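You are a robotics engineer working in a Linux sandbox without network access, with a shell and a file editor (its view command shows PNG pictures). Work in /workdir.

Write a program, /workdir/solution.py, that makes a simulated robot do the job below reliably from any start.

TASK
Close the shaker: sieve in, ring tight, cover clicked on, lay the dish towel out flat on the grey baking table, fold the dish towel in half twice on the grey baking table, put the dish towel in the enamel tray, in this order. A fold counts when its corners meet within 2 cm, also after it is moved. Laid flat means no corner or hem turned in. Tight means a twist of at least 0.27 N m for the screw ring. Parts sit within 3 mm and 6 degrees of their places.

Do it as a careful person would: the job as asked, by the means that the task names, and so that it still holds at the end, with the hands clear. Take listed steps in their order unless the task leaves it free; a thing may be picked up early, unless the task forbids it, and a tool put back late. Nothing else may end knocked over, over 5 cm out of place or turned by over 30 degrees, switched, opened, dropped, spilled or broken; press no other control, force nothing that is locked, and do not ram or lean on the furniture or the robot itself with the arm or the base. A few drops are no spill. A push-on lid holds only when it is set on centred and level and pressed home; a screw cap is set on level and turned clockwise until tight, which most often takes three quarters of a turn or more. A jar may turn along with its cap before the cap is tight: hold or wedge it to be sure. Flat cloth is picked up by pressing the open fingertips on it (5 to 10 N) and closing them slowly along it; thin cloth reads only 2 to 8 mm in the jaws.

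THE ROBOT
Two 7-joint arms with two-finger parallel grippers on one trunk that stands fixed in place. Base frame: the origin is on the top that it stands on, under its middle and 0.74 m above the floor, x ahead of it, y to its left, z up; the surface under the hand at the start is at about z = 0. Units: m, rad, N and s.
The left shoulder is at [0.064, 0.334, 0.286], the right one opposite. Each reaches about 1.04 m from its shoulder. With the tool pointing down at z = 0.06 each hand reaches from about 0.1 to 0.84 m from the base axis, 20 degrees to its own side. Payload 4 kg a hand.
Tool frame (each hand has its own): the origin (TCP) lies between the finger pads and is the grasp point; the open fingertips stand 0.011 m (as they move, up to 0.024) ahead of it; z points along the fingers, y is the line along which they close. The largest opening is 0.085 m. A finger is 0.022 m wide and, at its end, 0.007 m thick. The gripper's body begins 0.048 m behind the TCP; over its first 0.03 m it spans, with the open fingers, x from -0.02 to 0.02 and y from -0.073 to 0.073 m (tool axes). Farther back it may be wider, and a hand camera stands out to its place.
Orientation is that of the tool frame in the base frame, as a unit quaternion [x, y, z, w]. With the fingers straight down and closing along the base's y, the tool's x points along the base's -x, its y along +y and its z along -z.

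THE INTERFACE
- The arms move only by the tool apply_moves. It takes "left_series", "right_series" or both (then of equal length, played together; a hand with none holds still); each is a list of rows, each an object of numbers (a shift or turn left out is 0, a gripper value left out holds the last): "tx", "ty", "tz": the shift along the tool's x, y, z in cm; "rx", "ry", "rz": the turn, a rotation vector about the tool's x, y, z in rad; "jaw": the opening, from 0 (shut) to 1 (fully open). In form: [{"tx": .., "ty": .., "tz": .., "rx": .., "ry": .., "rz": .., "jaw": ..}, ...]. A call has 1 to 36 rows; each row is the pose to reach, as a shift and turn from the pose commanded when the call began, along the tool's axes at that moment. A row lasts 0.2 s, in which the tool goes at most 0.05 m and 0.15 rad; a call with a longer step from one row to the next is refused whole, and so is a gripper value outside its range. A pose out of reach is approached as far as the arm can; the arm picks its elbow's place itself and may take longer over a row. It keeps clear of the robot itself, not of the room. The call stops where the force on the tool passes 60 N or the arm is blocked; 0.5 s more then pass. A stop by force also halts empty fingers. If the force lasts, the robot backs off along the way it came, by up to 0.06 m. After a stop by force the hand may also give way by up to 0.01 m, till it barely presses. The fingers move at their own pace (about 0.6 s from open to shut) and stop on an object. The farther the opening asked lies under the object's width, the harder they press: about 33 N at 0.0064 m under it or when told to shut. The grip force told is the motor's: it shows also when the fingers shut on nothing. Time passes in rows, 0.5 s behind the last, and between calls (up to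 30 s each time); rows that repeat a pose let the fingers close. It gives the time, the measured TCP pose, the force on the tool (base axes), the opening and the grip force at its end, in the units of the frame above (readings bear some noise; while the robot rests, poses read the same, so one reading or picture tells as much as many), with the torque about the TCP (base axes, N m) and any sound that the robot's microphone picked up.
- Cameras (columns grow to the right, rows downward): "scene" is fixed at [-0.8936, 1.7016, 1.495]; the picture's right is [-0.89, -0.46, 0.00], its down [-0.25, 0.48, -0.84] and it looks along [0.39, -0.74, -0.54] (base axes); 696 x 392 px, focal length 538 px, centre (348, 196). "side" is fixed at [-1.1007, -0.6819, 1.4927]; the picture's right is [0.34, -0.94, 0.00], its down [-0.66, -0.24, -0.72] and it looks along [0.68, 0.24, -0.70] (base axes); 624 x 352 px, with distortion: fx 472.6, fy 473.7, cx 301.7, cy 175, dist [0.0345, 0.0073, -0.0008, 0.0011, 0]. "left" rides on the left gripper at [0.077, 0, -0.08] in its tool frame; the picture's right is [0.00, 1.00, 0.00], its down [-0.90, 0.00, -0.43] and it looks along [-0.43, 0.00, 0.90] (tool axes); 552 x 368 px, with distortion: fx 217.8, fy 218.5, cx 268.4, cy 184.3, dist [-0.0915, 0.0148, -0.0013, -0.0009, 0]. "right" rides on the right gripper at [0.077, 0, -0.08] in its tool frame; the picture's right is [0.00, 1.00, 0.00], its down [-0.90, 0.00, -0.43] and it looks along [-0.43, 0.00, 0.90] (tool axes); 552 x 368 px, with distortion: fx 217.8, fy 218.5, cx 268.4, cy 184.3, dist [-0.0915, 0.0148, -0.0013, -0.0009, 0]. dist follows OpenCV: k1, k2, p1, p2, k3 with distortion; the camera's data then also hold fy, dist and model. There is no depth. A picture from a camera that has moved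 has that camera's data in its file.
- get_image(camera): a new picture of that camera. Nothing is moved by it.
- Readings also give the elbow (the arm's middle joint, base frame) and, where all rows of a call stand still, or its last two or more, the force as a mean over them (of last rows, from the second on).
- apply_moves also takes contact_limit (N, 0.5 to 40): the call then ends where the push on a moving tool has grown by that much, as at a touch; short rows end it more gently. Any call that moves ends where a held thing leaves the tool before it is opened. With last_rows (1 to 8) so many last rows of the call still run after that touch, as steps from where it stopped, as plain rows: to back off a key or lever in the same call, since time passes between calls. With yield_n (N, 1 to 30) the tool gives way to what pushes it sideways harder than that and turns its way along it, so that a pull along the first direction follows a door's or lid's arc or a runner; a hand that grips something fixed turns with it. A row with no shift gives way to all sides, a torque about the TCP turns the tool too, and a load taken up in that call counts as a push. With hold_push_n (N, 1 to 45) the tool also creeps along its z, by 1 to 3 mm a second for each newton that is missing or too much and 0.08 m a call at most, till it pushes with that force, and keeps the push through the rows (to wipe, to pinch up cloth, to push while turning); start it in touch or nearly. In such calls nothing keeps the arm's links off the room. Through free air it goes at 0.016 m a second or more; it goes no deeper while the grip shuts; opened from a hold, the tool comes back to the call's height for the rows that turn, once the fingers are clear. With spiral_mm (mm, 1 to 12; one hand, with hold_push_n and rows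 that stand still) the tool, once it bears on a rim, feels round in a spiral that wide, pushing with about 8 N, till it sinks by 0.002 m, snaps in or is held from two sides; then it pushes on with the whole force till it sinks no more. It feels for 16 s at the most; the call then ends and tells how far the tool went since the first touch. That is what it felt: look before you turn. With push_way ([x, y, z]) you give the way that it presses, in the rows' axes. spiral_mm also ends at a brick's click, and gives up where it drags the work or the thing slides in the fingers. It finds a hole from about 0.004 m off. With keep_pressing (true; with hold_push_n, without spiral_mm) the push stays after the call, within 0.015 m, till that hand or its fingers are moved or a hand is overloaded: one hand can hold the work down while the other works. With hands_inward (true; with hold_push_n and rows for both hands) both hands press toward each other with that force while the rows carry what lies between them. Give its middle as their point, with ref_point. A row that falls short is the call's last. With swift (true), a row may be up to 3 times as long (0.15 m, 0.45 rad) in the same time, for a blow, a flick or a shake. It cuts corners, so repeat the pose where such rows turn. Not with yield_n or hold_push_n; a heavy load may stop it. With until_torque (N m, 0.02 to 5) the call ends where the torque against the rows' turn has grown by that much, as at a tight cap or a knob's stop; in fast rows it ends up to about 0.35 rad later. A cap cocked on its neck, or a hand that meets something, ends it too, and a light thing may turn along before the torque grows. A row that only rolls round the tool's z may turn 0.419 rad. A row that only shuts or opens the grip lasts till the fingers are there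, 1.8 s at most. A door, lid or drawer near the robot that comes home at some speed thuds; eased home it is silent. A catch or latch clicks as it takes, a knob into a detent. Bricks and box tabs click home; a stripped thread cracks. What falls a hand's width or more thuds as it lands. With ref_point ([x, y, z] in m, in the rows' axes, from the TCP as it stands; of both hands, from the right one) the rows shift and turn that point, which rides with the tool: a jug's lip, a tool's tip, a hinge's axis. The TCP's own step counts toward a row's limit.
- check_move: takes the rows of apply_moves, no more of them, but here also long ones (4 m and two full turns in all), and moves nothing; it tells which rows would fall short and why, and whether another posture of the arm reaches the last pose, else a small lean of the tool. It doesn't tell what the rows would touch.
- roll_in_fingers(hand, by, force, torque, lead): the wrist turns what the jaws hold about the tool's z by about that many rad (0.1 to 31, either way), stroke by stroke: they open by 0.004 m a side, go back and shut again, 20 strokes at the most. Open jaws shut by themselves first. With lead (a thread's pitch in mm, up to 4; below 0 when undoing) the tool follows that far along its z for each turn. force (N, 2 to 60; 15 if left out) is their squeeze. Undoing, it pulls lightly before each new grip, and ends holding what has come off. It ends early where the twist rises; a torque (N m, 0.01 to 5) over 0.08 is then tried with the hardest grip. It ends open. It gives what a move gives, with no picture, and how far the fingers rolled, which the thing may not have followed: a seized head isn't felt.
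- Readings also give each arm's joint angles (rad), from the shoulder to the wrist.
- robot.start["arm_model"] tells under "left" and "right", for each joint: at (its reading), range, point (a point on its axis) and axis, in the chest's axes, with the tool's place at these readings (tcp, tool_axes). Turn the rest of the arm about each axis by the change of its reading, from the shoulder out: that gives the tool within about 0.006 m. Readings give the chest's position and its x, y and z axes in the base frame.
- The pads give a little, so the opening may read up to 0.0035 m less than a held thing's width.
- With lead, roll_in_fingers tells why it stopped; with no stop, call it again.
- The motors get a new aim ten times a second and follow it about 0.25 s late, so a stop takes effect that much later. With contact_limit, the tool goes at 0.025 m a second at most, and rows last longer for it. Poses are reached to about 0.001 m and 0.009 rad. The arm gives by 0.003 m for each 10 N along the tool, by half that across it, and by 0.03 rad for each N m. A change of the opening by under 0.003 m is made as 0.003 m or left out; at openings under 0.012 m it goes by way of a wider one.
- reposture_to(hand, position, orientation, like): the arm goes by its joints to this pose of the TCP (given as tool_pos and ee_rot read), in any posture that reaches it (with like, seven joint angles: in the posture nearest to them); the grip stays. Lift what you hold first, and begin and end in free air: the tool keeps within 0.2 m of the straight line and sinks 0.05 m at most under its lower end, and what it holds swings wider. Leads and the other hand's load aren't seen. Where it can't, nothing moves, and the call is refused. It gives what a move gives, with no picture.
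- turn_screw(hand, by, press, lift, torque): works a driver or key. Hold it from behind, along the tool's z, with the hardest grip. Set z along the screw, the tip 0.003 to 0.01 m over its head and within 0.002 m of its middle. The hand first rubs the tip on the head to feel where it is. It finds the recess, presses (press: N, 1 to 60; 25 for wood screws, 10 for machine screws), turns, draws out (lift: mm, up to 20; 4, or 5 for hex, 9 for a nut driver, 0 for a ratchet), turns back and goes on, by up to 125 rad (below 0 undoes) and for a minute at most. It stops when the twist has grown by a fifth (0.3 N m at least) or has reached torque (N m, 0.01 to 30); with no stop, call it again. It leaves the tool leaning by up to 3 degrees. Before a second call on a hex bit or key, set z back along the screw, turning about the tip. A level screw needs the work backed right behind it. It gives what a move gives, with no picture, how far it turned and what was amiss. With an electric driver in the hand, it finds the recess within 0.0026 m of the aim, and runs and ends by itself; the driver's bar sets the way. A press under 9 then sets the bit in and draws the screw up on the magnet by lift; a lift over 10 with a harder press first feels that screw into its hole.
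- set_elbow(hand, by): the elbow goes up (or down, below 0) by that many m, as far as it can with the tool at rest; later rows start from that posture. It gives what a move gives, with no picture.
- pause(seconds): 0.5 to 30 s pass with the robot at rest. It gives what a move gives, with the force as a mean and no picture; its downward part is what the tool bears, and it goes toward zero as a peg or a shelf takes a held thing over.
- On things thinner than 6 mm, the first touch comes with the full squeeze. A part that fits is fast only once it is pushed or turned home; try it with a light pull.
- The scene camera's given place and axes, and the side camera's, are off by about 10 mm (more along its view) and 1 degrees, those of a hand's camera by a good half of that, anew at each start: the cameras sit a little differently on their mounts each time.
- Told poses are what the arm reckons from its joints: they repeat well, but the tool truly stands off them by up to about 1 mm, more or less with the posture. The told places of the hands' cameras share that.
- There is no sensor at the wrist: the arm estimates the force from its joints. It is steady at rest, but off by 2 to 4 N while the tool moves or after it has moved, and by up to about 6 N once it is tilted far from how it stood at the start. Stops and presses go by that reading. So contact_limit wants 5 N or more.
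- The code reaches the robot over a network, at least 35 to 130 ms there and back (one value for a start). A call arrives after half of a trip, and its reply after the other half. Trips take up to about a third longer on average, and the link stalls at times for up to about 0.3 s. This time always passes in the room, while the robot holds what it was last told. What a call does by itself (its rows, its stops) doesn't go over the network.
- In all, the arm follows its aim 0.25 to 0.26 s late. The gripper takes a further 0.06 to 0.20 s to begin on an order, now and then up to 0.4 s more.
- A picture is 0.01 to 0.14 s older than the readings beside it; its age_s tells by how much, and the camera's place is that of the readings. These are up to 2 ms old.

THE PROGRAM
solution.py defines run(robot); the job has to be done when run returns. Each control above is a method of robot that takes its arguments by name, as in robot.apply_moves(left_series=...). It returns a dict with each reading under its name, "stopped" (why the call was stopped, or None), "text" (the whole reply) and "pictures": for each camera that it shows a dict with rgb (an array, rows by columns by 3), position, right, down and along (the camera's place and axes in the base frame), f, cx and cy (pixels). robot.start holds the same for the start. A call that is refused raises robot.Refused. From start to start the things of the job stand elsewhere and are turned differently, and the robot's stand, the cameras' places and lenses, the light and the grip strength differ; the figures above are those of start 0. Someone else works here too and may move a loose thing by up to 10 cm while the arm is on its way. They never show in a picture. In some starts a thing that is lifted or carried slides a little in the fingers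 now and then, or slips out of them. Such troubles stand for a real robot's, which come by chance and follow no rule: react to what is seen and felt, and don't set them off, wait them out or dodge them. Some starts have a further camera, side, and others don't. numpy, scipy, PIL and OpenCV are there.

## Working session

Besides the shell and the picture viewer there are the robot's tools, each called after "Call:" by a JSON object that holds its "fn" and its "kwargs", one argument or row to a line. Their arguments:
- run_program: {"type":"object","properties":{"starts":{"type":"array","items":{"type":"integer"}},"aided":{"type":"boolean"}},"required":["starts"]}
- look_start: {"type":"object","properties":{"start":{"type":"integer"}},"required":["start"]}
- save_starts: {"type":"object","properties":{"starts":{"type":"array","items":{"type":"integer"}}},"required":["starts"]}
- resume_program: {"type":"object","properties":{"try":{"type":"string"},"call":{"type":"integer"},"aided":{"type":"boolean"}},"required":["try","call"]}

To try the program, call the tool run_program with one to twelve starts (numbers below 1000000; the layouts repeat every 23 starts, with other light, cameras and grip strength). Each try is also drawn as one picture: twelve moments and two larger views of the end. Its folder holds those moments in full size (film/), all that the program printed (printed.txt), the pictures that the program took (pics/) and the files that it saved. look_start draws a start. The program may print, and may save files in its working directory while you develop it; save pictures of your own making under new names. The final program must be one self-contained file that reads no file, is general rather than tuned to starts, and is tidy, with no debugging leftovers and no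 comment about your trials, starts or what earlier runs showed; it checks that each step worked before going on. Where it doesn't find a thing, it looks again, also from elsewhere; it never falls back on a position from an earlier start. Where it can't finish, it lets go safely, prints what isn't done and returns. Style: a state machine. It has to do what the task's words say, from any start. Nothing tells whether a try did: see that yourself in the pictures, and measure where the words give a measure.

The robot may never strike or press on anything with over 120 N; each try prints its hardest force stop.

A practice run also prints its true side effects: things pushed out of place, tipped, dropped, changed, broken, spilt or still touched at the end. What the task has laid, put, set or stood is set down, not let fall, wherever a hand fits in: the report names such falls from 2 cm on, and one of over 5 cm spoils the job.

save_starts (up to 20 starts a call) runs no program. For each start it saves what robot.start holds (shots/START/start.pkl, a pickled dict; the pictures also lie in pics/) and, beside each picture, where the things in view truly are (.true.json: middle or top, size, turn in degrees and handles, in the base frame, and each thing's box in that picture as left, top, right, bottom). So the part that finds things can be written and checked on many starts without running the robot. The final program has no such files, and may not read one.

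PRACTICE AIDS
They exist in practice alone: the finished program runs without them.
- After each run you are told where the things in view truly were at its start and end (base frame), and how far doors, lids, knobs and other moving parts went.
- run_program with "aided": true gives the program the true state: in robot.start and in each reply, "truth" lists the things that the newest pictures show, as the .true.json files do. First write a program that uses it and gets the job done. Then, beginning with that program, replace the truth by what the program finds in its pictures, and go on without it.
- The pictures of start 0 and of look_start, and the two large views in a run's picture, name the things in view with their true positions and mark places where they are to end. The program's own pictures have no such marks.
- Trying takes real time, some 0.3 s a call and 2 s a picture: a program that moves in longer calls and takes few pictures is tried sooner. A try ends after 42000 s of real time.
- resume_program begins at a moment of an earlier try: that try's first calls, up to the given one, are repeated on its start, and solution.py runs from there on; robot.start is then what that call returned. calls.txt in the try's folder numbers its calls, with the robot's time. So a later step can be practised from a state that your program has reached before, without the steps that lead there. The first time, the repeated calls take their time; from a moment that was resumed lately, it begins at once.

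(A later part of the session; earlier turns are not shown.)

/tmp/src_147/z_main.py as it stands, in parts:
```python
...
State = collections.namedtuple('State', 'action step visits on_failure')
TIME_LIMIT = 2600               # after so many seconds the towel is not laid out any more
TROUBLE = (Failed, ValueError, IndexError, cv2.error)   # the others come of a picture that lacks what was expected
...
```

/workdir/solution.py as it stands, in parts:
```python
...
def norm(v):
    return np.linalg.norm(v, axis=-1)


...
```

Call:
{"fn": "run_program", "kwargs": {
  "starts": [200,201,202,203,204,205,206,207,208,209,210,211],
  "aided": true
}}

```text
start 200: the program ran to its end; ended at 440 s after 268 calls; force stops 0; side effects: dish towel is still touched; picture: runs/149_start200/film.png
truly, at the start (base frame, m): sieve top middle [0.13, 0.218, 0.022], turned 110.0 degrees; screw ring middle [0.012, 0.205, 0.019], turned -106.0 degrees; dust cover middle [0.262, 0.214, 0.016], turned 15.0 degrees; dish towel middle [0.158, -0.199, 0.024], its own corners [[0.228, -0.318, 0.001], [0.122, -0.197, 0.001], [0.014, -0.17, 0.001], [0.248, -0.248, 0.044]], 18% lying open; grey baking table top [0.33, -0.23, 0.0], turned 90.0 degrees; towel tray top [0.158, -0.66, 0.004], turned -68.0 degrees; shaker can middle [0.195, 0.125, 0.055], turned -90.0 degrees
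truly, at the end (base frame, m): sieve top middle [0.13, 0.218, 0.022], turned 110.0 degrees; screw ring middle [0.012, 0.205, 0.019], turned -106.0 degrees; dust cover middle [0.368, 0.187, 0.007], turned 131.0 degrees; dish towel middle [0.479, 0.218, 0.012], its own corners [[0.494, 0.327, 0.043], [0.458, 0.091, 0.012], [0.549, -0.027, 0.001], [0.505, 0.129, 0.014]], 29% lying open; grey baking table top [0.33, -0.23, 0.0], turned 90.0 degrees; towel tray top [0.158, -0.66, 0.004], turned -68.0 degrees; shaker can middle [0.195, 0.125, 0.055], turned -90.0 degrees; small drying board middle [0.135, 0.16, 0.006], turned -90.0 degrees
truly, parts that move: pink mailer front wall turns from 90 (shut) to 0 (open) degrees: 0 at the start, 0 to 0 on the way, 0 at the end; pink mailer back wall turns from 90 (shut) to 0 (open) degrees: -0 at the start, -0 to -0 on the way, -0 at the end; pink mailer left front ear turns from 90 (shut) to 0 (open) degrees: -0 at the start, -0 to -0 on the way, -0 at the end; pink mailer lid turns from 90 (shut) to 0 (open) degrees: -0 at the start, -0 to -0 on the way, -0 at the end; pink mailer left lid wing turns from 90 (shut) to 0 (open) degrees: 0 at the start, 0 to 0 on the way, 0 at the end; pink mailer tuck flap turns from 90 (shut) to 0 (open) degrees: -0 at the start, -0 to -0 on the way, -0 at the end; pink mailer left inner wall turns from 90 (shut) to 0 (open) degrees: 0 at the start, 0 to 0 on the way, 0 at the end; pink mailer left outer wall turns from 90 (shut) to 0 (open) degrees: 0 at the start, 0 to 0 on the way, 0 at the end
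first fold, at 206 s: the towel's edge is not in view
inspect half, at 300 s: the corners lie 22 mm apart
inspect half, at 336 s: the corners lie 46 mm apart
cut

start 201: the program ran to its end; ended at 365 s after 200 calls; force stops 0; side effects: none; picture: runs/149_start201/film.png
truly, at the start (base frame, m): sieve top middle [0.241, 0.22, 0.022], turned 167.0 degrees; screw ring middle [0.113, 0.213, 0.02], turned -166.0 degrees; dust cover middle [0.096, 0.129, 0.019], turned 103.0 degrees; dish towel middle [0.151, -0.221, 0.029], its own corners [[0.255, -0.288, 0.001], [0.116, -0.236, 0.001], [0.011, -0.237, 0.001], [0.252, -0.252, 0.048]], 16% lying open; grey baking table top [0.33, -0.23, 0.0], turned 90.0 degrees; towel tray top [0.176, -0.661, 0.004], turned -65.0 degrees; enamel tray middle [0.176, -0.661, 0.014], turned -65.0 degrees
truly, at the end (base frame, m): sieve top middle [0.241, 0.22, 0.022], turned 167.0 degrees; screw ring middle [0.113, 0.213, 0.02], turned -166.0 degrees; dust cover middle [0.096, 0.129, 0.019], turned 103.0 degrees; dish towel middle [0.182, -0.667, 0.007], its own corners [[0.26, -0.54, 0.006], [0.261, -0.545, 0.005], [0.249, -0.556, 0.014], [0.259, -0.539, 0.012]], 26% lying open; grey baking table top [0.33, -0.23, 0.0], turned 90.0 degrees; towel tray top [0.176, -0.661, 0.004], turned -65.0 degrees; enamel tray middle [0.176, -0.661, 0.014], turned -65.0 degrees; shaker can middle [0.195, 0.125, 0.055], turned -90.0 degrees
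truly, parts that move: pink mailer front wall turns from 90 (shut) to 0 (open) degrees: 0 at the start, 0 to 0 on the way, 0 at the end; pink mailer back wall turns from 90 (shut) to 0 (open) degrees: -0 at the start, -0 to -0 on the way, -0 at the end; pink mailer left front ear turns from 90 (shut) to 0 (open) degrees: -0 at the start, -0 to -0 on the way, -0 at the end; pink mailer left outer wall turns from 90 (shut) to 0 (open) degrees: 0 at the start, 0 to 0 on the way, 0 at the end; pink mailer left back ear turns from 90 (shut) to 0 (open) degrees: 0 at the start, 0 to 0 on the way, 0 at the end; pink mailer lid turns from 90 (shut) to 0 (open) degrees: -0 at the start, -0 to -0 on the way, -0 at the end; pink mailer left inner wall turns from 90 (shut) to 0 (open) degrees: 0 at the start, 0 to 0 on the way, 0 at the end; pink mailer left lid wing turns from 90 (shut) to 0 (open) degrees: 0 at the start, 0 to 0 on the way, 0 at the end
Done: sieve in, ring tight, cover clicked on, towel laid flat, first fold, second fold, towel in the tray

start 202: the program ran to its end; ended at 537 s after 295 calls; force stops 0; side effects: dish towel is still touched; picture: runs/149_start202/film.png
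truly, at the start (base frame, m): sieve top middle [0.242, 0.208, 0.022], turned -134.0 degrees; screw ring middle [0.008, 0.197, 0.018], turned 20.0 degrees; dust cover middle [0.1, 0.191, 0.019], turned 166.0 degrees; dish towel middle [0.236, -0.25, 0.028], its own corners [[0.321, -0.333, 0.001], [0.207, -0.238, 0.001], [0.109, -0.24, 0.001], [0.331, -0.29, 0.032]], 14% lying open; grey baking table top [0.33, -0.23, 0.0], turned 90.0 degrees; towel tray top [0.133, -0.56, 0.004], turned -91.0 degrees; enamel tray middle [0.133, -0.56, 0.014], turned -91.0 degrees
truly, at the end (base frame, m): sieve top middle [0.242, 0.208, 0.022], turned -134.0 degrees; screw ring middle [0.008, 0.197, 0.018], turned 20.0 degrees; dust cover middle [0.1, 0.191, 0.019], turned 166.0 degrees; dish towel middle [0.137, -0.565, 0.009], its own corners [[0.256, -0.486, 0.014], [0.252, -0.499, 0.013], [0.261, -0.49, 0.005], [0.261, -0.492, 0.013]], 24% lying open; towel tray top [0.133, -0.56, 0.004], turned -91.0 degrees; enamel tray middle [0.133, -0.56, 0.014], turned -91.0 degrees; shaker can middle [0.195, 0.125, 0.055], turned -90.0 degrees
truly, parts that move: pink mailer right front ear turns from 90 (shut) to 0 (open) degrees: -0 at the start, -0 to -0 on the way, -0 at the end; pink mailer front wall turns from 90 (shut) to 0 (open) degrees: 0 at the start, 0 to 0 on the way, 0 at the end; pink mailer left front ear turns from 90 (shut) to 0 (open) degrees: -0 at the start, -0 to -0 on the way, -0 at the end
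cut

start 203: the program ran to its end; ended at 362 s after 199 calls; force stops 0; side effects: none; picture: runs/149_start203/film.png
truly, at the start (base frame, m): sieve top middle [0.217, 0.224, 0.022], turned -157.0 degrees; screw ring middle [0.032, 0.219, 0.02], turned 65.0 degrees; dust cover middle [0.122, 0.115, 0.019], turned -5.0 degrees; dish towel middle [0.122, -0.193, 0.03], its own corners [[0.192, -0.29, 0.001], [0.091, -0.173, 0.001], [-0.004, -0.155, 0.001], [0.176, -0.261, 0.035]], 14% lying open; grey baking table top [0.33, -0.23, 0.0], turned 90.0 degrees; towel tray top [0.115, -0.653, 0.004], turned -89.0 degrees; shaker can middle [0.195, 0.125, 0.055], turned -90.0 degrees
truly, at the end (base frame, m): sieve top middle [0.217, 0.224, 0.022], turned -157.0 degrees; screw ring middle [0.032, 0.219, 0.02], turned 65.0 degrees; dust cover middle [0.122, 0.115, 0.019], turned -5.0 degrees; dish towel middle [0.137, -0.672, 0.007], its own corners [[0.261, -0.597, 0.007], [0.26, -0.601, 0.005], [0.263, -0.609, 0.012], [0.267, -0.601, 0.016]], 26% lying open; grey baking table top [0.33, -0.23, 0.0], turned 90.0 degrees; towel tray top [0.119, -0.652, 0.004], turned -89.0 degrees; enamel tray middle [0.119, -0.652, 0.014], turned -89.0 degrees; shaker can middle [0.195, 0.125, 0.055], turned -90.0 degrees
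Done: sieve in, ring tight, cover clicked on, towel laid flat, first fold, second fold, towel in the tray

start 204: the program ran to its end; ended at 446 s after 249 calls; force stops 0; side effects: dish towel is still touched; picture: runs/149_start204/film.png
truly, at the start (base frame, m): sieve top middle [0.19, 0.212, 0.022], turned -90.0 degrees; screw ring middle [0.034, 0.197, 0.02], turned 20.0 degrees; dust cover middle [0.263, 0.199, 0.016], turned 64.0 degrees; dish towel middle [0.23, -0.211, 0.029], its own corners [[0.331, -0.274, 0.001], [0.193, -0.222, 0.001], [0.074, -0.234, 0.001], [0.334, -0.224, 0.05]], 16% lying open; grey baking table top [0.33, -0.23, 0.0], turned 90.0 degrees
truly, at the end (base frame, m): sieve top middle [0.19, 0.212, 0.022], turned -90.0 degrees; screw ring middle [0.034, 0.197, 0.02], turned 20.0 degrees; dust cover middle [0.263, 0.199, 0.016], turned 64.0 degrees; dish towel middle [0.385, 0.097, 0.004], its own corners [[0.296, 0.216, 0.001], [0.303, 0.218, 0.003], [0.299, 0.202, 0.0], [0.295, 0.209, 0.001]], 26% lying open; grey baking table top [0.33, -0.23, 0.0], turned 90.0 degrees; shaker can middle [0.195, 0.125, 0.055], turned -90.0 degrees; small drying board middle [0.135, 0.16, 0.006], turned -90.0 degrees; pink mailer left inner wall middle [0.315, 0.014, -0.356], turned to 0.0 degrees (shut 90.0, open 0.0)
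truly, parts that move: pink mailer back wall turns from 90 (shut) to 0 (open) degrees: -0 at the start, -0 to -0 on the way, -0 at the end; pink mailer right back ear turns from 90 (shut) to 0 (open) degrees: 0 at the start, 0 to 0 on the way, 0 at the end; pink mailer right outer wall turns from 90 (shut) to 0 (open) degrees: -0 at the start, -0 to -0 on the way, -0 at the end; pink mailer front wall turns from 90 (shut) to 0 (open) degrees: 0 at the start, 0 to 0 on the way, 0 at the end; pink mailer lid turns from 90 (shut) to 0 (open) degrees: -0 at the start, -0 to -0 on the way, -0 at the end; pink mailer left outer wall turns from 90 (shut) to 0 (open) degrees: 0 at the start, 0 to 0 on the way, 0 at the end; pink mailer right front ear turns from 90 (shut) to 0 (open) degrees: -0 at the start, -0 to -0 on the way, -0 at the end; pink mailer right lid wing turns from 90 (shut) to 0 (open) degrees: 0 at the start, 0 to 0 on the way, 0 at the end
cut

start 205: the program ran to its end; ended at 438 s after 228 calls; force stops 0; side effects: dish towel is still touched; picture: runs/149_start205/film.png
truly, at the start (base frame, m): sieve top middle [0.265, 0.21, 0.018], turned 12.0 degrees; screw ring middle [0.094, 0.227, 0.02], turned -133.0 degrees; dust cover middle [0.1, 0.054, 0.016], turned -85.0 degrees; dish towel middle [0.18, -0.188, 0.027], its own corners [[0.28, -0.267, 0.001], [0.147, -0.192, 0.001], [0.008, -0.181, 0.008], [0.27, -0.231, 0.032]], 16% lying open; grey baking table top [0.33, -0.23, 0.0], turned 90.0 degrees; towel tray top [0.182, -0.64, 0.004], turned -63.0 degrees; enamel tray middle [0.182, -0.64, 0.014], turned -63.0 degrees
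truly, at the end (base frame, m): sieve top middle [0.264, 0.21, 0.018], turned 3.0 degrees; screw ring middle [0.094, 0.227, 0.02], turned -133.0 degrees; dust cover middle [0.1, 0.054, 0.016], turned -85.0 degrees; dish towel middle [0.548, -0.009, 0.006], its own corners [[0.626, -0.268, 0.015], [0.632, 0.181, 0.031], [0.491, 0.267, 0.002], [0.342, -0.195, 0.012]], 70% lying open; grey baking table top [0.33, -0.23, 0.0], turned 90.0 degrees; towel tray top [0.182, -0.64, 0.004], turned -63.0 degrees; pink mailer tuck flap middle [0.617, -0.21, -0.356], turned to -0.0 degrees (shut 90.0, open 0.0); pink mailer lid middle [0.519, -0.21, -0.356], turned to -0.0 degrees (shut 90.0, open 0.0); shaker can middle [0.195, 0.125, 0.055], turned -90.0 degrees; pink mailer back wall middle [0.418, -0.21, -0.356], turned to -0.0 degrees (shut 90.0, open 0.0); pink mailer left lid wing middle [0.52, -0.085, -0.356], turned to 0.0 degrees (shut 90.0, open 0.0)
truly, parts that move: pink mailer front wall turns from 90 (shut) to 0 (open) degrees: 0 at the start, 0 to 0 on the way, 0 at the end; pink mailer back wall turns from 90 (shut) to 0 (open) degrees: -0 at the start, -0 to -0 on the way, -0 at the end; pink mailer left front ear turns from 90 (shut) to 0 (open) degrees: -0 at the start, -0 to -0 on the way, -0 at the end; pink mailer left outer wall turns from 90 (shut) to 0 (open) degrees: 0 at the start, 0 to 0 on the way, 0 at the end; pink mailer left back ear turns from 90 (shut) to 0 (open) degrees: 0 at the start, 0 to 0 on the way, 0 at the end; pink mailer lid turns from 90 (shut) to 0 (open) degrees: -0 at the start, -0 to -0 on the way, -0 at the end; pink mailer left lid wing turns from 90 (shut) to 0 (open) degrees: 0 at the start, 0 to 0 on the way, 0 at the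 end; pink mailer tuck flap turns from 90 (shut) to 0 (open) degrees: -0 at the start, -0 to -0 on the way, -0 at the end
inspect quarter, at 299 s: the corners do not meet
spread, at 399 s: the left fingers did not get the right layers (12.5 mm)
cut

start 206: the program ran to its end; ended at 449 s after 233 calls; force stops 0; side effects: dish towel is still touched; picture: runs/149_start206/film.png
truly, at the start (base frame, m): sieve top middle [0.19, 0.212, 0.022], turned -90.0 degrees; screw ring middle [0.006, 0.206, 0.017], turned -66.0 degrees; dust cover middle [0.117, 0.101, 0.019], turned 173.0 degrees; dish towel middle [0.222, -0.136, 0.025], its own corners [[0.293, -0.248, 0.001], [0.181, -0.148, 0.001], [0.095, -0.137, 0.011], [0.311, -0.154, 0.047]], 19% lying open; grey baking table top [0.33, -0.23, 0.0], turned 90.0 degrees; towel tray top [0.166, -0.661, 0.004], turned -89.0 degrees; enamel tray middle [0.166, -0.661, 0.014], turned -89.0 degrees; shaker can middle [0.195, 0.125, 0.055], turned -90.0 degrees
truly, at the end (base frame, m): sieve top middle [0.19, 0.212, 0.022], turned -90.0 degrees; screw ring middle [0.006, 0.206, 0.017], turned -66.0 degrees; dust cover middle [0.117, 0.101, 0.019], turned 173.0 degrees; dish towel middle [0.487, -0.041, 0.002], its own corners [[0.316, 0.201, 0.001], [0.357, -0.246, 0.001], [0.64, -0.273, 0.017], [0.635, 0.195, 0.027]], 98% lying open; grey baking table top [0.33, -0.23, 0.0], turned 90.0 degrees; towel tray top [0.166, -0.661, 0.004], turned -89.0 degrees; pink mailer tuck flap middle [0.617, -0.21, -0.356], turned to -0.0 degrees (shut 90.0, open 0.0); pink mailer lid middle [0.52, -0.21, -0.356], turned to -0.0 degrees (shut 90.0, open 0.0)
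truly, parts that move: pink mailer lid turns from 90 (shut) to 0 (open) degrees: -0 at the start, -0 to -0 on the way, -0 at the end; pink mailer tuck flap turns from 90 (shut) to 0 (open) degrees: -0 at the start, -0 to -0 on the way, -0 at the end
inspect, at 277 s: reposture_to was refused: it found no way there; nothing moved
cut

start 207: the program ran to its end; ended at 492 s after 281 calls; force stops 0; side effects: dish towel is still touched; picture: runs/149_start207/film.png
truly, at the start (base frame, m): sieve top middle [0.218, 0.227, 0.022], turned -108.0 degrees; screw ring middle [0.04, 0.197, 0.02], turned 28.0 degrees; dust cover middle [0.08, 0.115, 0.019], turned -90.0 degrees; dish towel middle [0.241, -0.214, 0.027], its own corners [[0.339, -0.291, 0.001], [0.202, -0.223, 0.001], [0.114, -0.237, 0.003], [0.339, -0.244, 0.043]], 16% lying open; grey baking table top [0.33, -0.23, 0.0], turned 90.0 degrees; towel tray top [0.156, -0.574, 0.004], turned -103.0 degrees; enamel tray middle [0.156, -0.574, 0.014], turned -103.0 degrees
truly, at the end (base frame, m): sieve top middle [0.218, 0.227, 0.022], turned -108.0 degrees; screw ring middle [0.04, 0.197, 0.02], turned 28.0 degrees; dust cover middle [0.08, 0.115, 0.019], turned -90.0 degrees; dish towel middle [0.473, -0.043, 0.001], its own corners [[0.298, -0.284, 0.001], [0.327, 0.189, 0.019], [0.649, 0.198, 0.009], [0.621, -0.281, 0.015]], 99% lying open; grey baking table top [0.33, -0.23, 0.0], turned 90.0 degrees; towel tray top [0.156, -0.574, 0.004], turned -103.0 degrees; pink mailer tuck flap middle [0.617, -0.21, -0.356], turned to -0.0 degrees (shut 90.0, open 0.0); pink mailer right lid wing middle [0.52, -0.335, -0.356], turned to 0.0 degrees (shut 90.0, open 0.0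); pink mailer lid middle [0.519, -0.21, -0.356], turned to -0.0 degrees (shut 90.0, open 0.0); pink mailer back wall middle [0.418, -0.21, -0.356], turned to -0.0 degrees (shut 90.0, open 0.0); pink mailer right back ear middle [0.417, -0.345, -0.356], turned to 0.0 degrees (shut 90.0, open 0.0); pink mailer left lid wing middle [0.52, -0.085, -0.356], turned to 0.0 degrees (shut 90.0, open 0.0)
truly, parts that move: pink mailer right outer wall turns from 90 (shut) to 0 (open) degrees: -0 at the start, -0 to -0 on the way, -0 at the end; pink mailer right back ear turns from 90 (shut) to 0 (open) degrees: 0 at the start, 0 to 0 on the way, 0 at the end; pink mailer back wall turns from 90 (shut) to 0 (open) degrees: -0 at the start, -0 to -0 on the way, -0 at the end; pink mailer right front ear turns from 90 (shut) to 0 (open) degrees: -0 at the start, -0 to -0 on the way, -0 at the end; pink mailer front wall turns from 90 (shut) to 0 (open) degrees: 0 at the start, 0 to 0 on the way, 0 at the end; pink mailer right inner wall turns from 90 (shut) to 0 (open) degrees: 0 at the start, 0 to 0 on the way, 0 at the end; pink mailer right lid wing turns from 90 (shut) to 0 (open) degrees: 0 at the start, 0 to 0 on the way, 0 at the end; pink mailer lid turns from 90 (shut) to 0 (open) degrees: -0 at the start, -0 to -0 on the way, -0 at the end
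crease, at 340 s: the towel's edge is not in view
crease, at 371 s: the towel's edge is not in view
cut

start 208: the program ran to its end; ended at 487 s after 279 calls; force stops 0; side effects: dish towel is still touched; picture: runs/149_start208/film.png
truly, at the start (base frame, m): sieve top middle [0.254, 0.226, 0.022], turned 124.0 degrees; screw ring middle [0.042, 0.196, 0.02], turned 75.0 degrees; dust cover middle [0.105, 0.069, 0.019], turned 72.0 degrees; dish towel middle [0.198, -0.257, 0.027], its own corners [[0.27, -0.358, 0.001], [0.169, -0.237, 0.001], [0.075, -0.198, 0.001], [0.274, -0.304, 0.048]], 15% lying open; grey baking table top [0.33, -0.23, 0.0], turned 90.0 degrees; towel tray top [0.174, -0.555, 0.004], turned -91.0 degrees; enamel tray middle [0.174, -0.555, 0.014], turned -91.0 degrees; shaker can middle [0.195, 0.125, 0.055], turned -90.0 degrees
truly, at the end (base frame, m): sieve top middle [0.254, 0.226, 0.022], turned 124.0 degrees; screw ring middle [0.042, 0.196, 0.02], turned 75.0 degrees; dust cover middle [0.105, 0.069, 0.019], turned 72.0 degrees; dish towel middle [0.544, 0.052, 0.004], its own corners [[0.591, 0.32, 0.014], [0.407, -0.049, 0.005], [0.614, -0.234, 0.017], [0.379, 0.107, 0.01]], 50% lying open; grey baking table top [0.33, -0.23, 0.0], turned 90.0 degrees; towel tray top [0.174, -0.555, 0.004], turned -91.0 degrees; shaker can middle [0.195, 0.125, 0.055], turned -90.0 degrees; small drying board middle [0.135, 0.16, 0.006], turned -90.0 degrees; pink mailer left back ear middle [0.417, -0.075, -0.356], turned to 0.0 degrees (shut 90.0, open 0.0); pink mailer left outer wall middle [0.315, -0.065, -0.356], turned to 0.0 degrees (shut 90.0, open 0.0); pink mailer left inner wall middle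 [0.315, 0.014, -0.356], turned to 0.0 degrees (shut 90.0, open 0.0); pink mailer left lid wing middle [0.52, -0.085, -0.356], turned to 0.0 degrees (shut 90.0, open 0.0); pink mailer back wall middle [0.418, -0.21, -0.356], turned to -0.0 degrees (shut 90.0, open 0.0); pink mailer middle [0.315, -0.21, -0.356], turned -90.0 degrees; pink mailer left front ear middle [0.213, -0.075, -0.356], turned to -0.0 degrees (shut 90.0, open 0.0); pink mailer lid middle [0.52, -0.21, -0.356], turned to -0.0 degrees (shut 90.0, open 0.0)
truly, parts that move: pink mailer right outer wall turns from 90 (shut) to 0 (open) degrees: -0 at the start, -0 to -0 on the way, -0 at the end; pink mailer right front ear turns from 90 (shut) to 0 (open) degrees: -0 at the start, -0 to -0 on the way, -0 at the end; pink mailer right inner wall turns from 90 (shut) to 0 (open) degrees: 0 at the start, 0 to 0 on the way, 0 at the end; pink mailer front wall turns from 90 (shut) to 0 (open) degrees: 0 at the start, 0 to 0 on the way, 0 at the end; pink mailer back wall turns from 90 (shut) to 0 (open) degrees: -0 at the start, -0 to -0 on the way, -0 at the end; pink mailer lid turns from 90 (shut) to 0 (open) degrees: -0 at the start, -0 to -0 on the way, -0 at the end; pink mailer left inner wall turns from 90 (shut) to 0 (open) degrees: 0 at the start, 0 to 0 on the way, 0 at the end; pink mailer left back ear turns from 90 (shut) to 0 (open) degrees: 0 at the start, 0 to 0 on the way, 0 at the end
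inspect half, at 353 s: the corners lie 18 mm apart
cut

start 209: the program ran to its end; ended at 374 s after 207 calls; force stops 0; side effects: none; picture: runs/149_start209/film.png
truly, at the start (base frame, m): sieve top middle [0.165, 0.235, 0.022], turned -178.0 degrees; screw ring middle [0.239, 0.202, 0.02], turned -97.0 degrees; dust cover middle [0.033, 0.177, 0.019], turned 113.0 degrees; dish towel middle [0.242, -0.225, 0.029], its own corners [[0.319, -0.31, 0.001], [0.211, -0.21, 0.001], [0.09, -0.17, 0.001], [0.323, -0.282, 0.038]], 16% lying open; grey baking table top [0.33, -0.23, 0.0], turned 90.0 degrees; towel tray top [0.171, -0.57, 0.004], turned -112.0 degrees; enamel tray middle [0.171, -0.57, 0.014], turned -112.0 degrees; shaker can middle [0.195, 0.125, 0.055], turned -90.0 degrees
truly, at the end (base frame, m): sieve top middle [0.165, 0.235, 0.022], turned -178.0 degrees; screw ring middle [0.239, 0.202, 0.02], turned -97.0 degrees; dust cover middle [0.033, 0.177, 0.019], turned 113.0 degrees; dish towel middle [0.167, -0.568, 0.007], its own corners [[0.303, -0.52, 0.007], [0.304, -0.522, 0.005], [0.299, -0.529, 0.015], [0.302, -0.517, 0.008]], 26% lying open; grey baking table top [0.33, -0.23, 0.0], turned 90.0 degrees; towel tray top [0.171, -0.57, 0.004], turned -112.0 degrees; enamel tray middle [0.171, -0.57, 0.014], turned -112.0 degrees; shaker can middle [0.195, 0.125, 0.055], turned -90.0 degrees
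truly, parts that move: pink mailer right outer wall turns from 90 (shut) to 0 (open) degrees: -0 at the start, -0 to -0 on the way, -0 at the end; pink mailer back wall turns from 90 (shut) to 0 (open) degrees: -0 at the start, -0 to -0 on the way, -0 at the end; pink mailer right back ear turns from 90 (shut) to 0 (open) degrees: 0 at the start, 0 to 0 on the way, 0 at the end; pink mailer front wall turns from 90 (shut) to 0 (open) degrees: 0 at the start, 0 to 0 on the way, 0 at the end; pink mailer right lid wing turns from 90 (shut) to 0 (open) degrees: 0 at the start, 0 to 0 on the way, 0 at the end; pink mailer lid turns from 90 (shut) to 0 (open) degrees: -0 at the start, -0 to -0 on the way, -0 at the end; pink mailer left back ear turns from 90 (shut) to 0 (open) degrees: 0 at the start, 0 to 0 on the way, 0 at the end; pink mailer left inner wall turns from 90 (shut) to 0 (open) degrees: 0 at the start, 0 to 0 on the way, 0 at the end
Done: sieve in, ring tight, cover clicked on, towel laid flat, first fold, second fold, towel in the tray

start 210: the program ran to its end; ended at 481 s after 268 calls; force stops 0; side effects: dish towel is still touched; picture: runs/149_start210/film.png
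truly, at the start (base frame, m): sieve top middle [0.226, 0.212, 0.022], turned 130.0 degrees; dust cover middle [0.112, 0.088, 0.019], turned 70.0 degrees; dish towel middle [0.156, -0.186, 0.025], its own corners [[0.227, -0.292, 0.001], [0.125, -0.169, 0.001], [0.03, -0.14, 0.003], [0.232, -0.243, 0.026]], 15% lying open; grey baking table top [0.33, -0.23, 0.0], turned 90.0 degrees
truly, at the end (base frame, m): sieve top middle [0.226, 0.212, 0.022], turned 130.0 degrees; screw ring middle [0.041, 0.22, 0.02], turned -144.0 degrees; dust cover middle [0.112, 0.088, 0.019], turned 70.0 degrees; dish towel middle [0.466, -0.044, 0.001], its own corners [[0.322, -0.267, 0.001], [0.324, 0.189, 0.003], [0.634, 0.197, 0.006], [0.622, -0.277, 0.024]], 97% lying open; grey baking table top [0.33, -0.23, 0.0], turned 90.0 degrees; towel tray top [0.129, -0.594, 0.004], turned -90.0 degrees; shaker can middle [0.195, 0.125, 0.055], turned -90.0 degrees; small drying board middle [0.135, 0.16, 0.006], turned -90.0 degrees; enamel tray middle [0.129, -0.594, 0.014], turned -90.0 degrees
cut

start 211: the program ran to its end; ended at 470 s after 270 calls; force stops 0; side effects: none; picture: runs/149_start211/film.png
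truly, at the start (base frame, m): sieve top middle [0.263, 0.229, 0.018], turned -85.0 degrees; screw ring middle [0.047, 0.229, 0.02], turned -90.0 degrees; dust cover middle [0.08, 0.115, 0.019], turned -90.0 degrees; dish towel middle [0.193, -0.237, 0.025], its own corners [[0.267, -0.345, 0.001], [0.157, -0.23, 0.001], [0.082, -0.209, 0.013], [0.257, -0.311, 0.041]], 16% lying open; grey baking table top [0.33, -0.23, 0.0], turned 90.0 degrees; towel tray top [0.133, -0.55, 0.004], turned -100.0 degrees; shaker can middle [0.195, 0.125, 0.055], turned -90.0 degrees
truly, at the end (base frame, m): sieve top middle [0.263, 0.229, 0.018], turned -85.0 degrees; screw ring middle [0.047, 0.229, 0.02], turned -90.0 degrees; dust cover middle [0.08, 0.115, 0.019], turned -90.0 degrees; dish towel middle [0.12, -0.548, 0.007], its own corners [[0.243, -0.474, 0.006], [0.246, -0.476, 0.005], [0.238, -0.48, 0.014], [0.243, -0.469, 0.012]], 26% lying open; grey baking table top [0.33, -0.23, 0.0], turned 90.0 degrees; towel tray top [0.133, -0.55, 0.004], turned -100.0 degrees; enamel tray middle [0.133, -0.55, 0.014], turned -100.0 degrees; shaker can middle [0.195, 0.125, 0.055], turned -90.0 degrees
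truly, parts that move: pink mailer right outer wall turns from 90 (shut) to 0 (open) degrees: -0 at the start, -0 to -0 on the way, -0 at the end; pink mailer right front ear turns from 90 (shut) to 0 (open) degrees: -0 at the start, -0 to -0 on the way, -0 at the end; pink mailer right inner wall turns from 90 (shut) to 0 (open) degrees: 0 at the start, 0 to 0 on the way, 0 at the end; pink mailer front wall turns from 90 (shut) to 0 (open) degrees: 0 at the start, 0 to 0 on the way, 0 at the end; pink mailer left inner wall turns from 90 (shut) to 0 (open) degrees: 0 at the start, 0 to 0 on the way, 0 at the end; pink mailer left outer wall turns from 90 (shut) to 0 (open) degrees: 0 at the start, 0 to 0 on the way, 0 at the end; pink mailer left front ear turns from 90 (shut) to 0 (open) degrees: -0 at the start, -0 to -0 on the way, -0 at the end
Done: sieve in, ring tight, cover clicked on, towel laid flat, first fold, second fold, towel in the tray
```

```bash
cd /workdir; cp /tmp/final_147.py solution.py; cat > dev/ironed.py <<'EOF'
import glob,re,numpy as np
for d in sorted(glob.glob('runs/149_*')):
    state=None; out=[]
    for l in open(d+'/log.txt'):
        m=re.match(r'STATE (.*) call \d+ t ([\d.]+)',l)
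        if m: state,t=m.groups()
        if state in('inspect half','iron half','inspect quarter','inspect tray'):
            if l.startswith('FAILED'): out.append('   '+l.strip()[:100])
            if l.startswith('STAGGER'): read='read %s/%s'%(l.split()[2],l.split('match ')[1][:4])
            if re.match('GAPS (survey|checked) \(',l):
                c=np.array([[int(x) for x in p.split()] for p in re.findall(r'\(([-\d ]+)\)',l)]); D=np.linalg.norm(c[:,None]-c,axis=-1); L=np.linalg.norm((c[:,None]-c)[...,:2],axis=-1); near=D<100
                if 'half' in state and 'checked' in l and not any('FAILED' in o for o in out): continue
                out.append('   %-16s %-8s 3D %2.0f level %2.0f z %s %s'%(state,l.split()[1],D[near].max(),L[near].max(),c[:,2].tolist(),read if 'checked' in l else ''))
    print(d[-3:],'last:',state,t); print('\n'.join(out))
EOF
python3 dev/ironed.py 2>/dev/null
```

```text
200 last: open up 337.8
   inspect half     survey   3D  0 level  0 z [1, 6, 11, 1] 
   inspect half     survey   3D  0 level  0 z [1, 6, 11, 1] 
   inspect half     survey   3D 15 level  9 z [20, 6, 1, 11] 
   FAILED inspect half the corners lie 22 mm apart
   inspect half     survey   3D 10 level  9 z [15, 6, 1, 1] 
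   inspect half     checked  3D 10 level  9 z [15, 6, 1, 1] read 46/0.32
   FAILED inspect half the corners lie 46 mm apart
201 last: inspect tray 342.7
   inspect half     survey   3D 15 level 11 z [13, 6, 1, 10] 
   inspect quarter  survey   3D 14 level 13 z [2, 1, 10, 9] 
   inspect quarter  checked  3D 14 level 12 z [2, 1, 9, 9] read 9/0.95
   inspect tray     survey   3D 21 level 20 z [7, 5, 15, 11] 
   inspect tray     checked  3D 21 level 20 z [6, 5, 14, 12] read 16/0.95
202 last: put away 520.3
   inspect half     survey   3D 10 level  9 z [10, 7, 1, 5] 
   inspect quarter  survey   3D 15 level 14 z [8, 6, 1, 6] 
   inspect quarter  checked  3D 16 level 15 z [7, 7, 1, 6] read 18/0.96
203 last: inspect tray 341.4
   inspect half     survey   3D  9 level  7 z [9, 1, 5, 6] 
   inspect quarter  survey   3D 17 level 15 z [3, 1, 7, 9] 
   inspect quarter  checked  3D 16 level 15 z [3, 1, 6, 7] read 7/0.96
   inspect tray     survey   3D 13 level 12 z [7, 5, 12, 16] 
   inspect tray     checked  3D 13 level 12 z [7, 5, 12, 16] read 10/0.96
204 last: inspect quarter 431.1
   inspect half     survey   3D  9 level  9 z [9, 7, 1, 3] 
   inspect quarter  survey   3D 16 level 14 z [9, 10, 1, 1] 
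205 last: spread 407.7
   inspect half     survey   3D 14 level  9 z [1, 1, 3, 17] 
   inspect quarter  survey   3D 32 level 32 z [19, 22, 1, 2] 
   inspect quarter  survey   3D 32 level 32 z [19, 22, 1, 2] 
   FAILED inspect quarter the corners do not meet
206 last: smooth 435.0

207 last: smooth 480.8

208 last: spread 470.3
   inspect half     survey   3D 57 level 57 z [4, 1, 6, 5] 
   FAILED inspect half the corners lie 18 mm apart
   inspect half     survey   3D 58 level 57 z [4, 1, 4, 2] 
   inspect half     survey   3D 58 level 57 z [4, 1, 4, 2] 
209 last: inspect tray 353.0
   inspect half     survey   3D 14 level  4 z [15, 1, 1, 13] 
   inspect quarter  survey   3D 21 level 18 z [3, 1, 12, 3] 
   inspect quarter  checked  3D 22 level 21 z [4, 1, 8, 4] read 19/0.95
   inspect tray     survey   3D 14 level 13 z [7, 5, 16, 9] 
   inspect tray     checked  3D 14 level 12 z [7, 5, 15, 8] read 13/0.96
210 last: spread 464.6

211 last: inspect tray 448.3
   inspect half     survey   3D  9 level  6 z [5, 1, 1, 8] 
   inspect quarter  survey   3D 17 level 15 z [2, 1, 12, 9] 
   inspect quarter  checked  3D 17 level 14 z [2, 1, 11, 8] read 12/0.95
   inspect tray     survey   3D 16 level 15 z [6, 5, 16, 12] 
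   inspect tray     checked  3D 13 level 12 z [6, 5, 14, 12] read 11/0.95
```

```bash
cd /workdir; rm -rf /tmp/src_iron; cp -r src /tmp/src_iron; cp /tmp/src_147/*.py src/; sed -i 's/^TIME_LIMIT = 2600 /TIME_LIMIT = 6000 /' src/z_main.py; python3 dev/build.py final; python3 dev/lint.py; diff runs/147_start500/solution.py solution.py; echo "leftovers: $(grep -c 'DEV\|say(\|snap(\|pickle\|truth\|open(\|imwrite' solution.py)"; python3 -c "import solution; print(callable(solution.run))"
```

```text
unused: []
1905c1905
< TIME_LIMIT = 2600               # after so many seconds the towel is not laid out any more
---
> TIME_LIMIT = 6000               # after so many seconds the towel is not laid out any more
leftovers: 0
True
```

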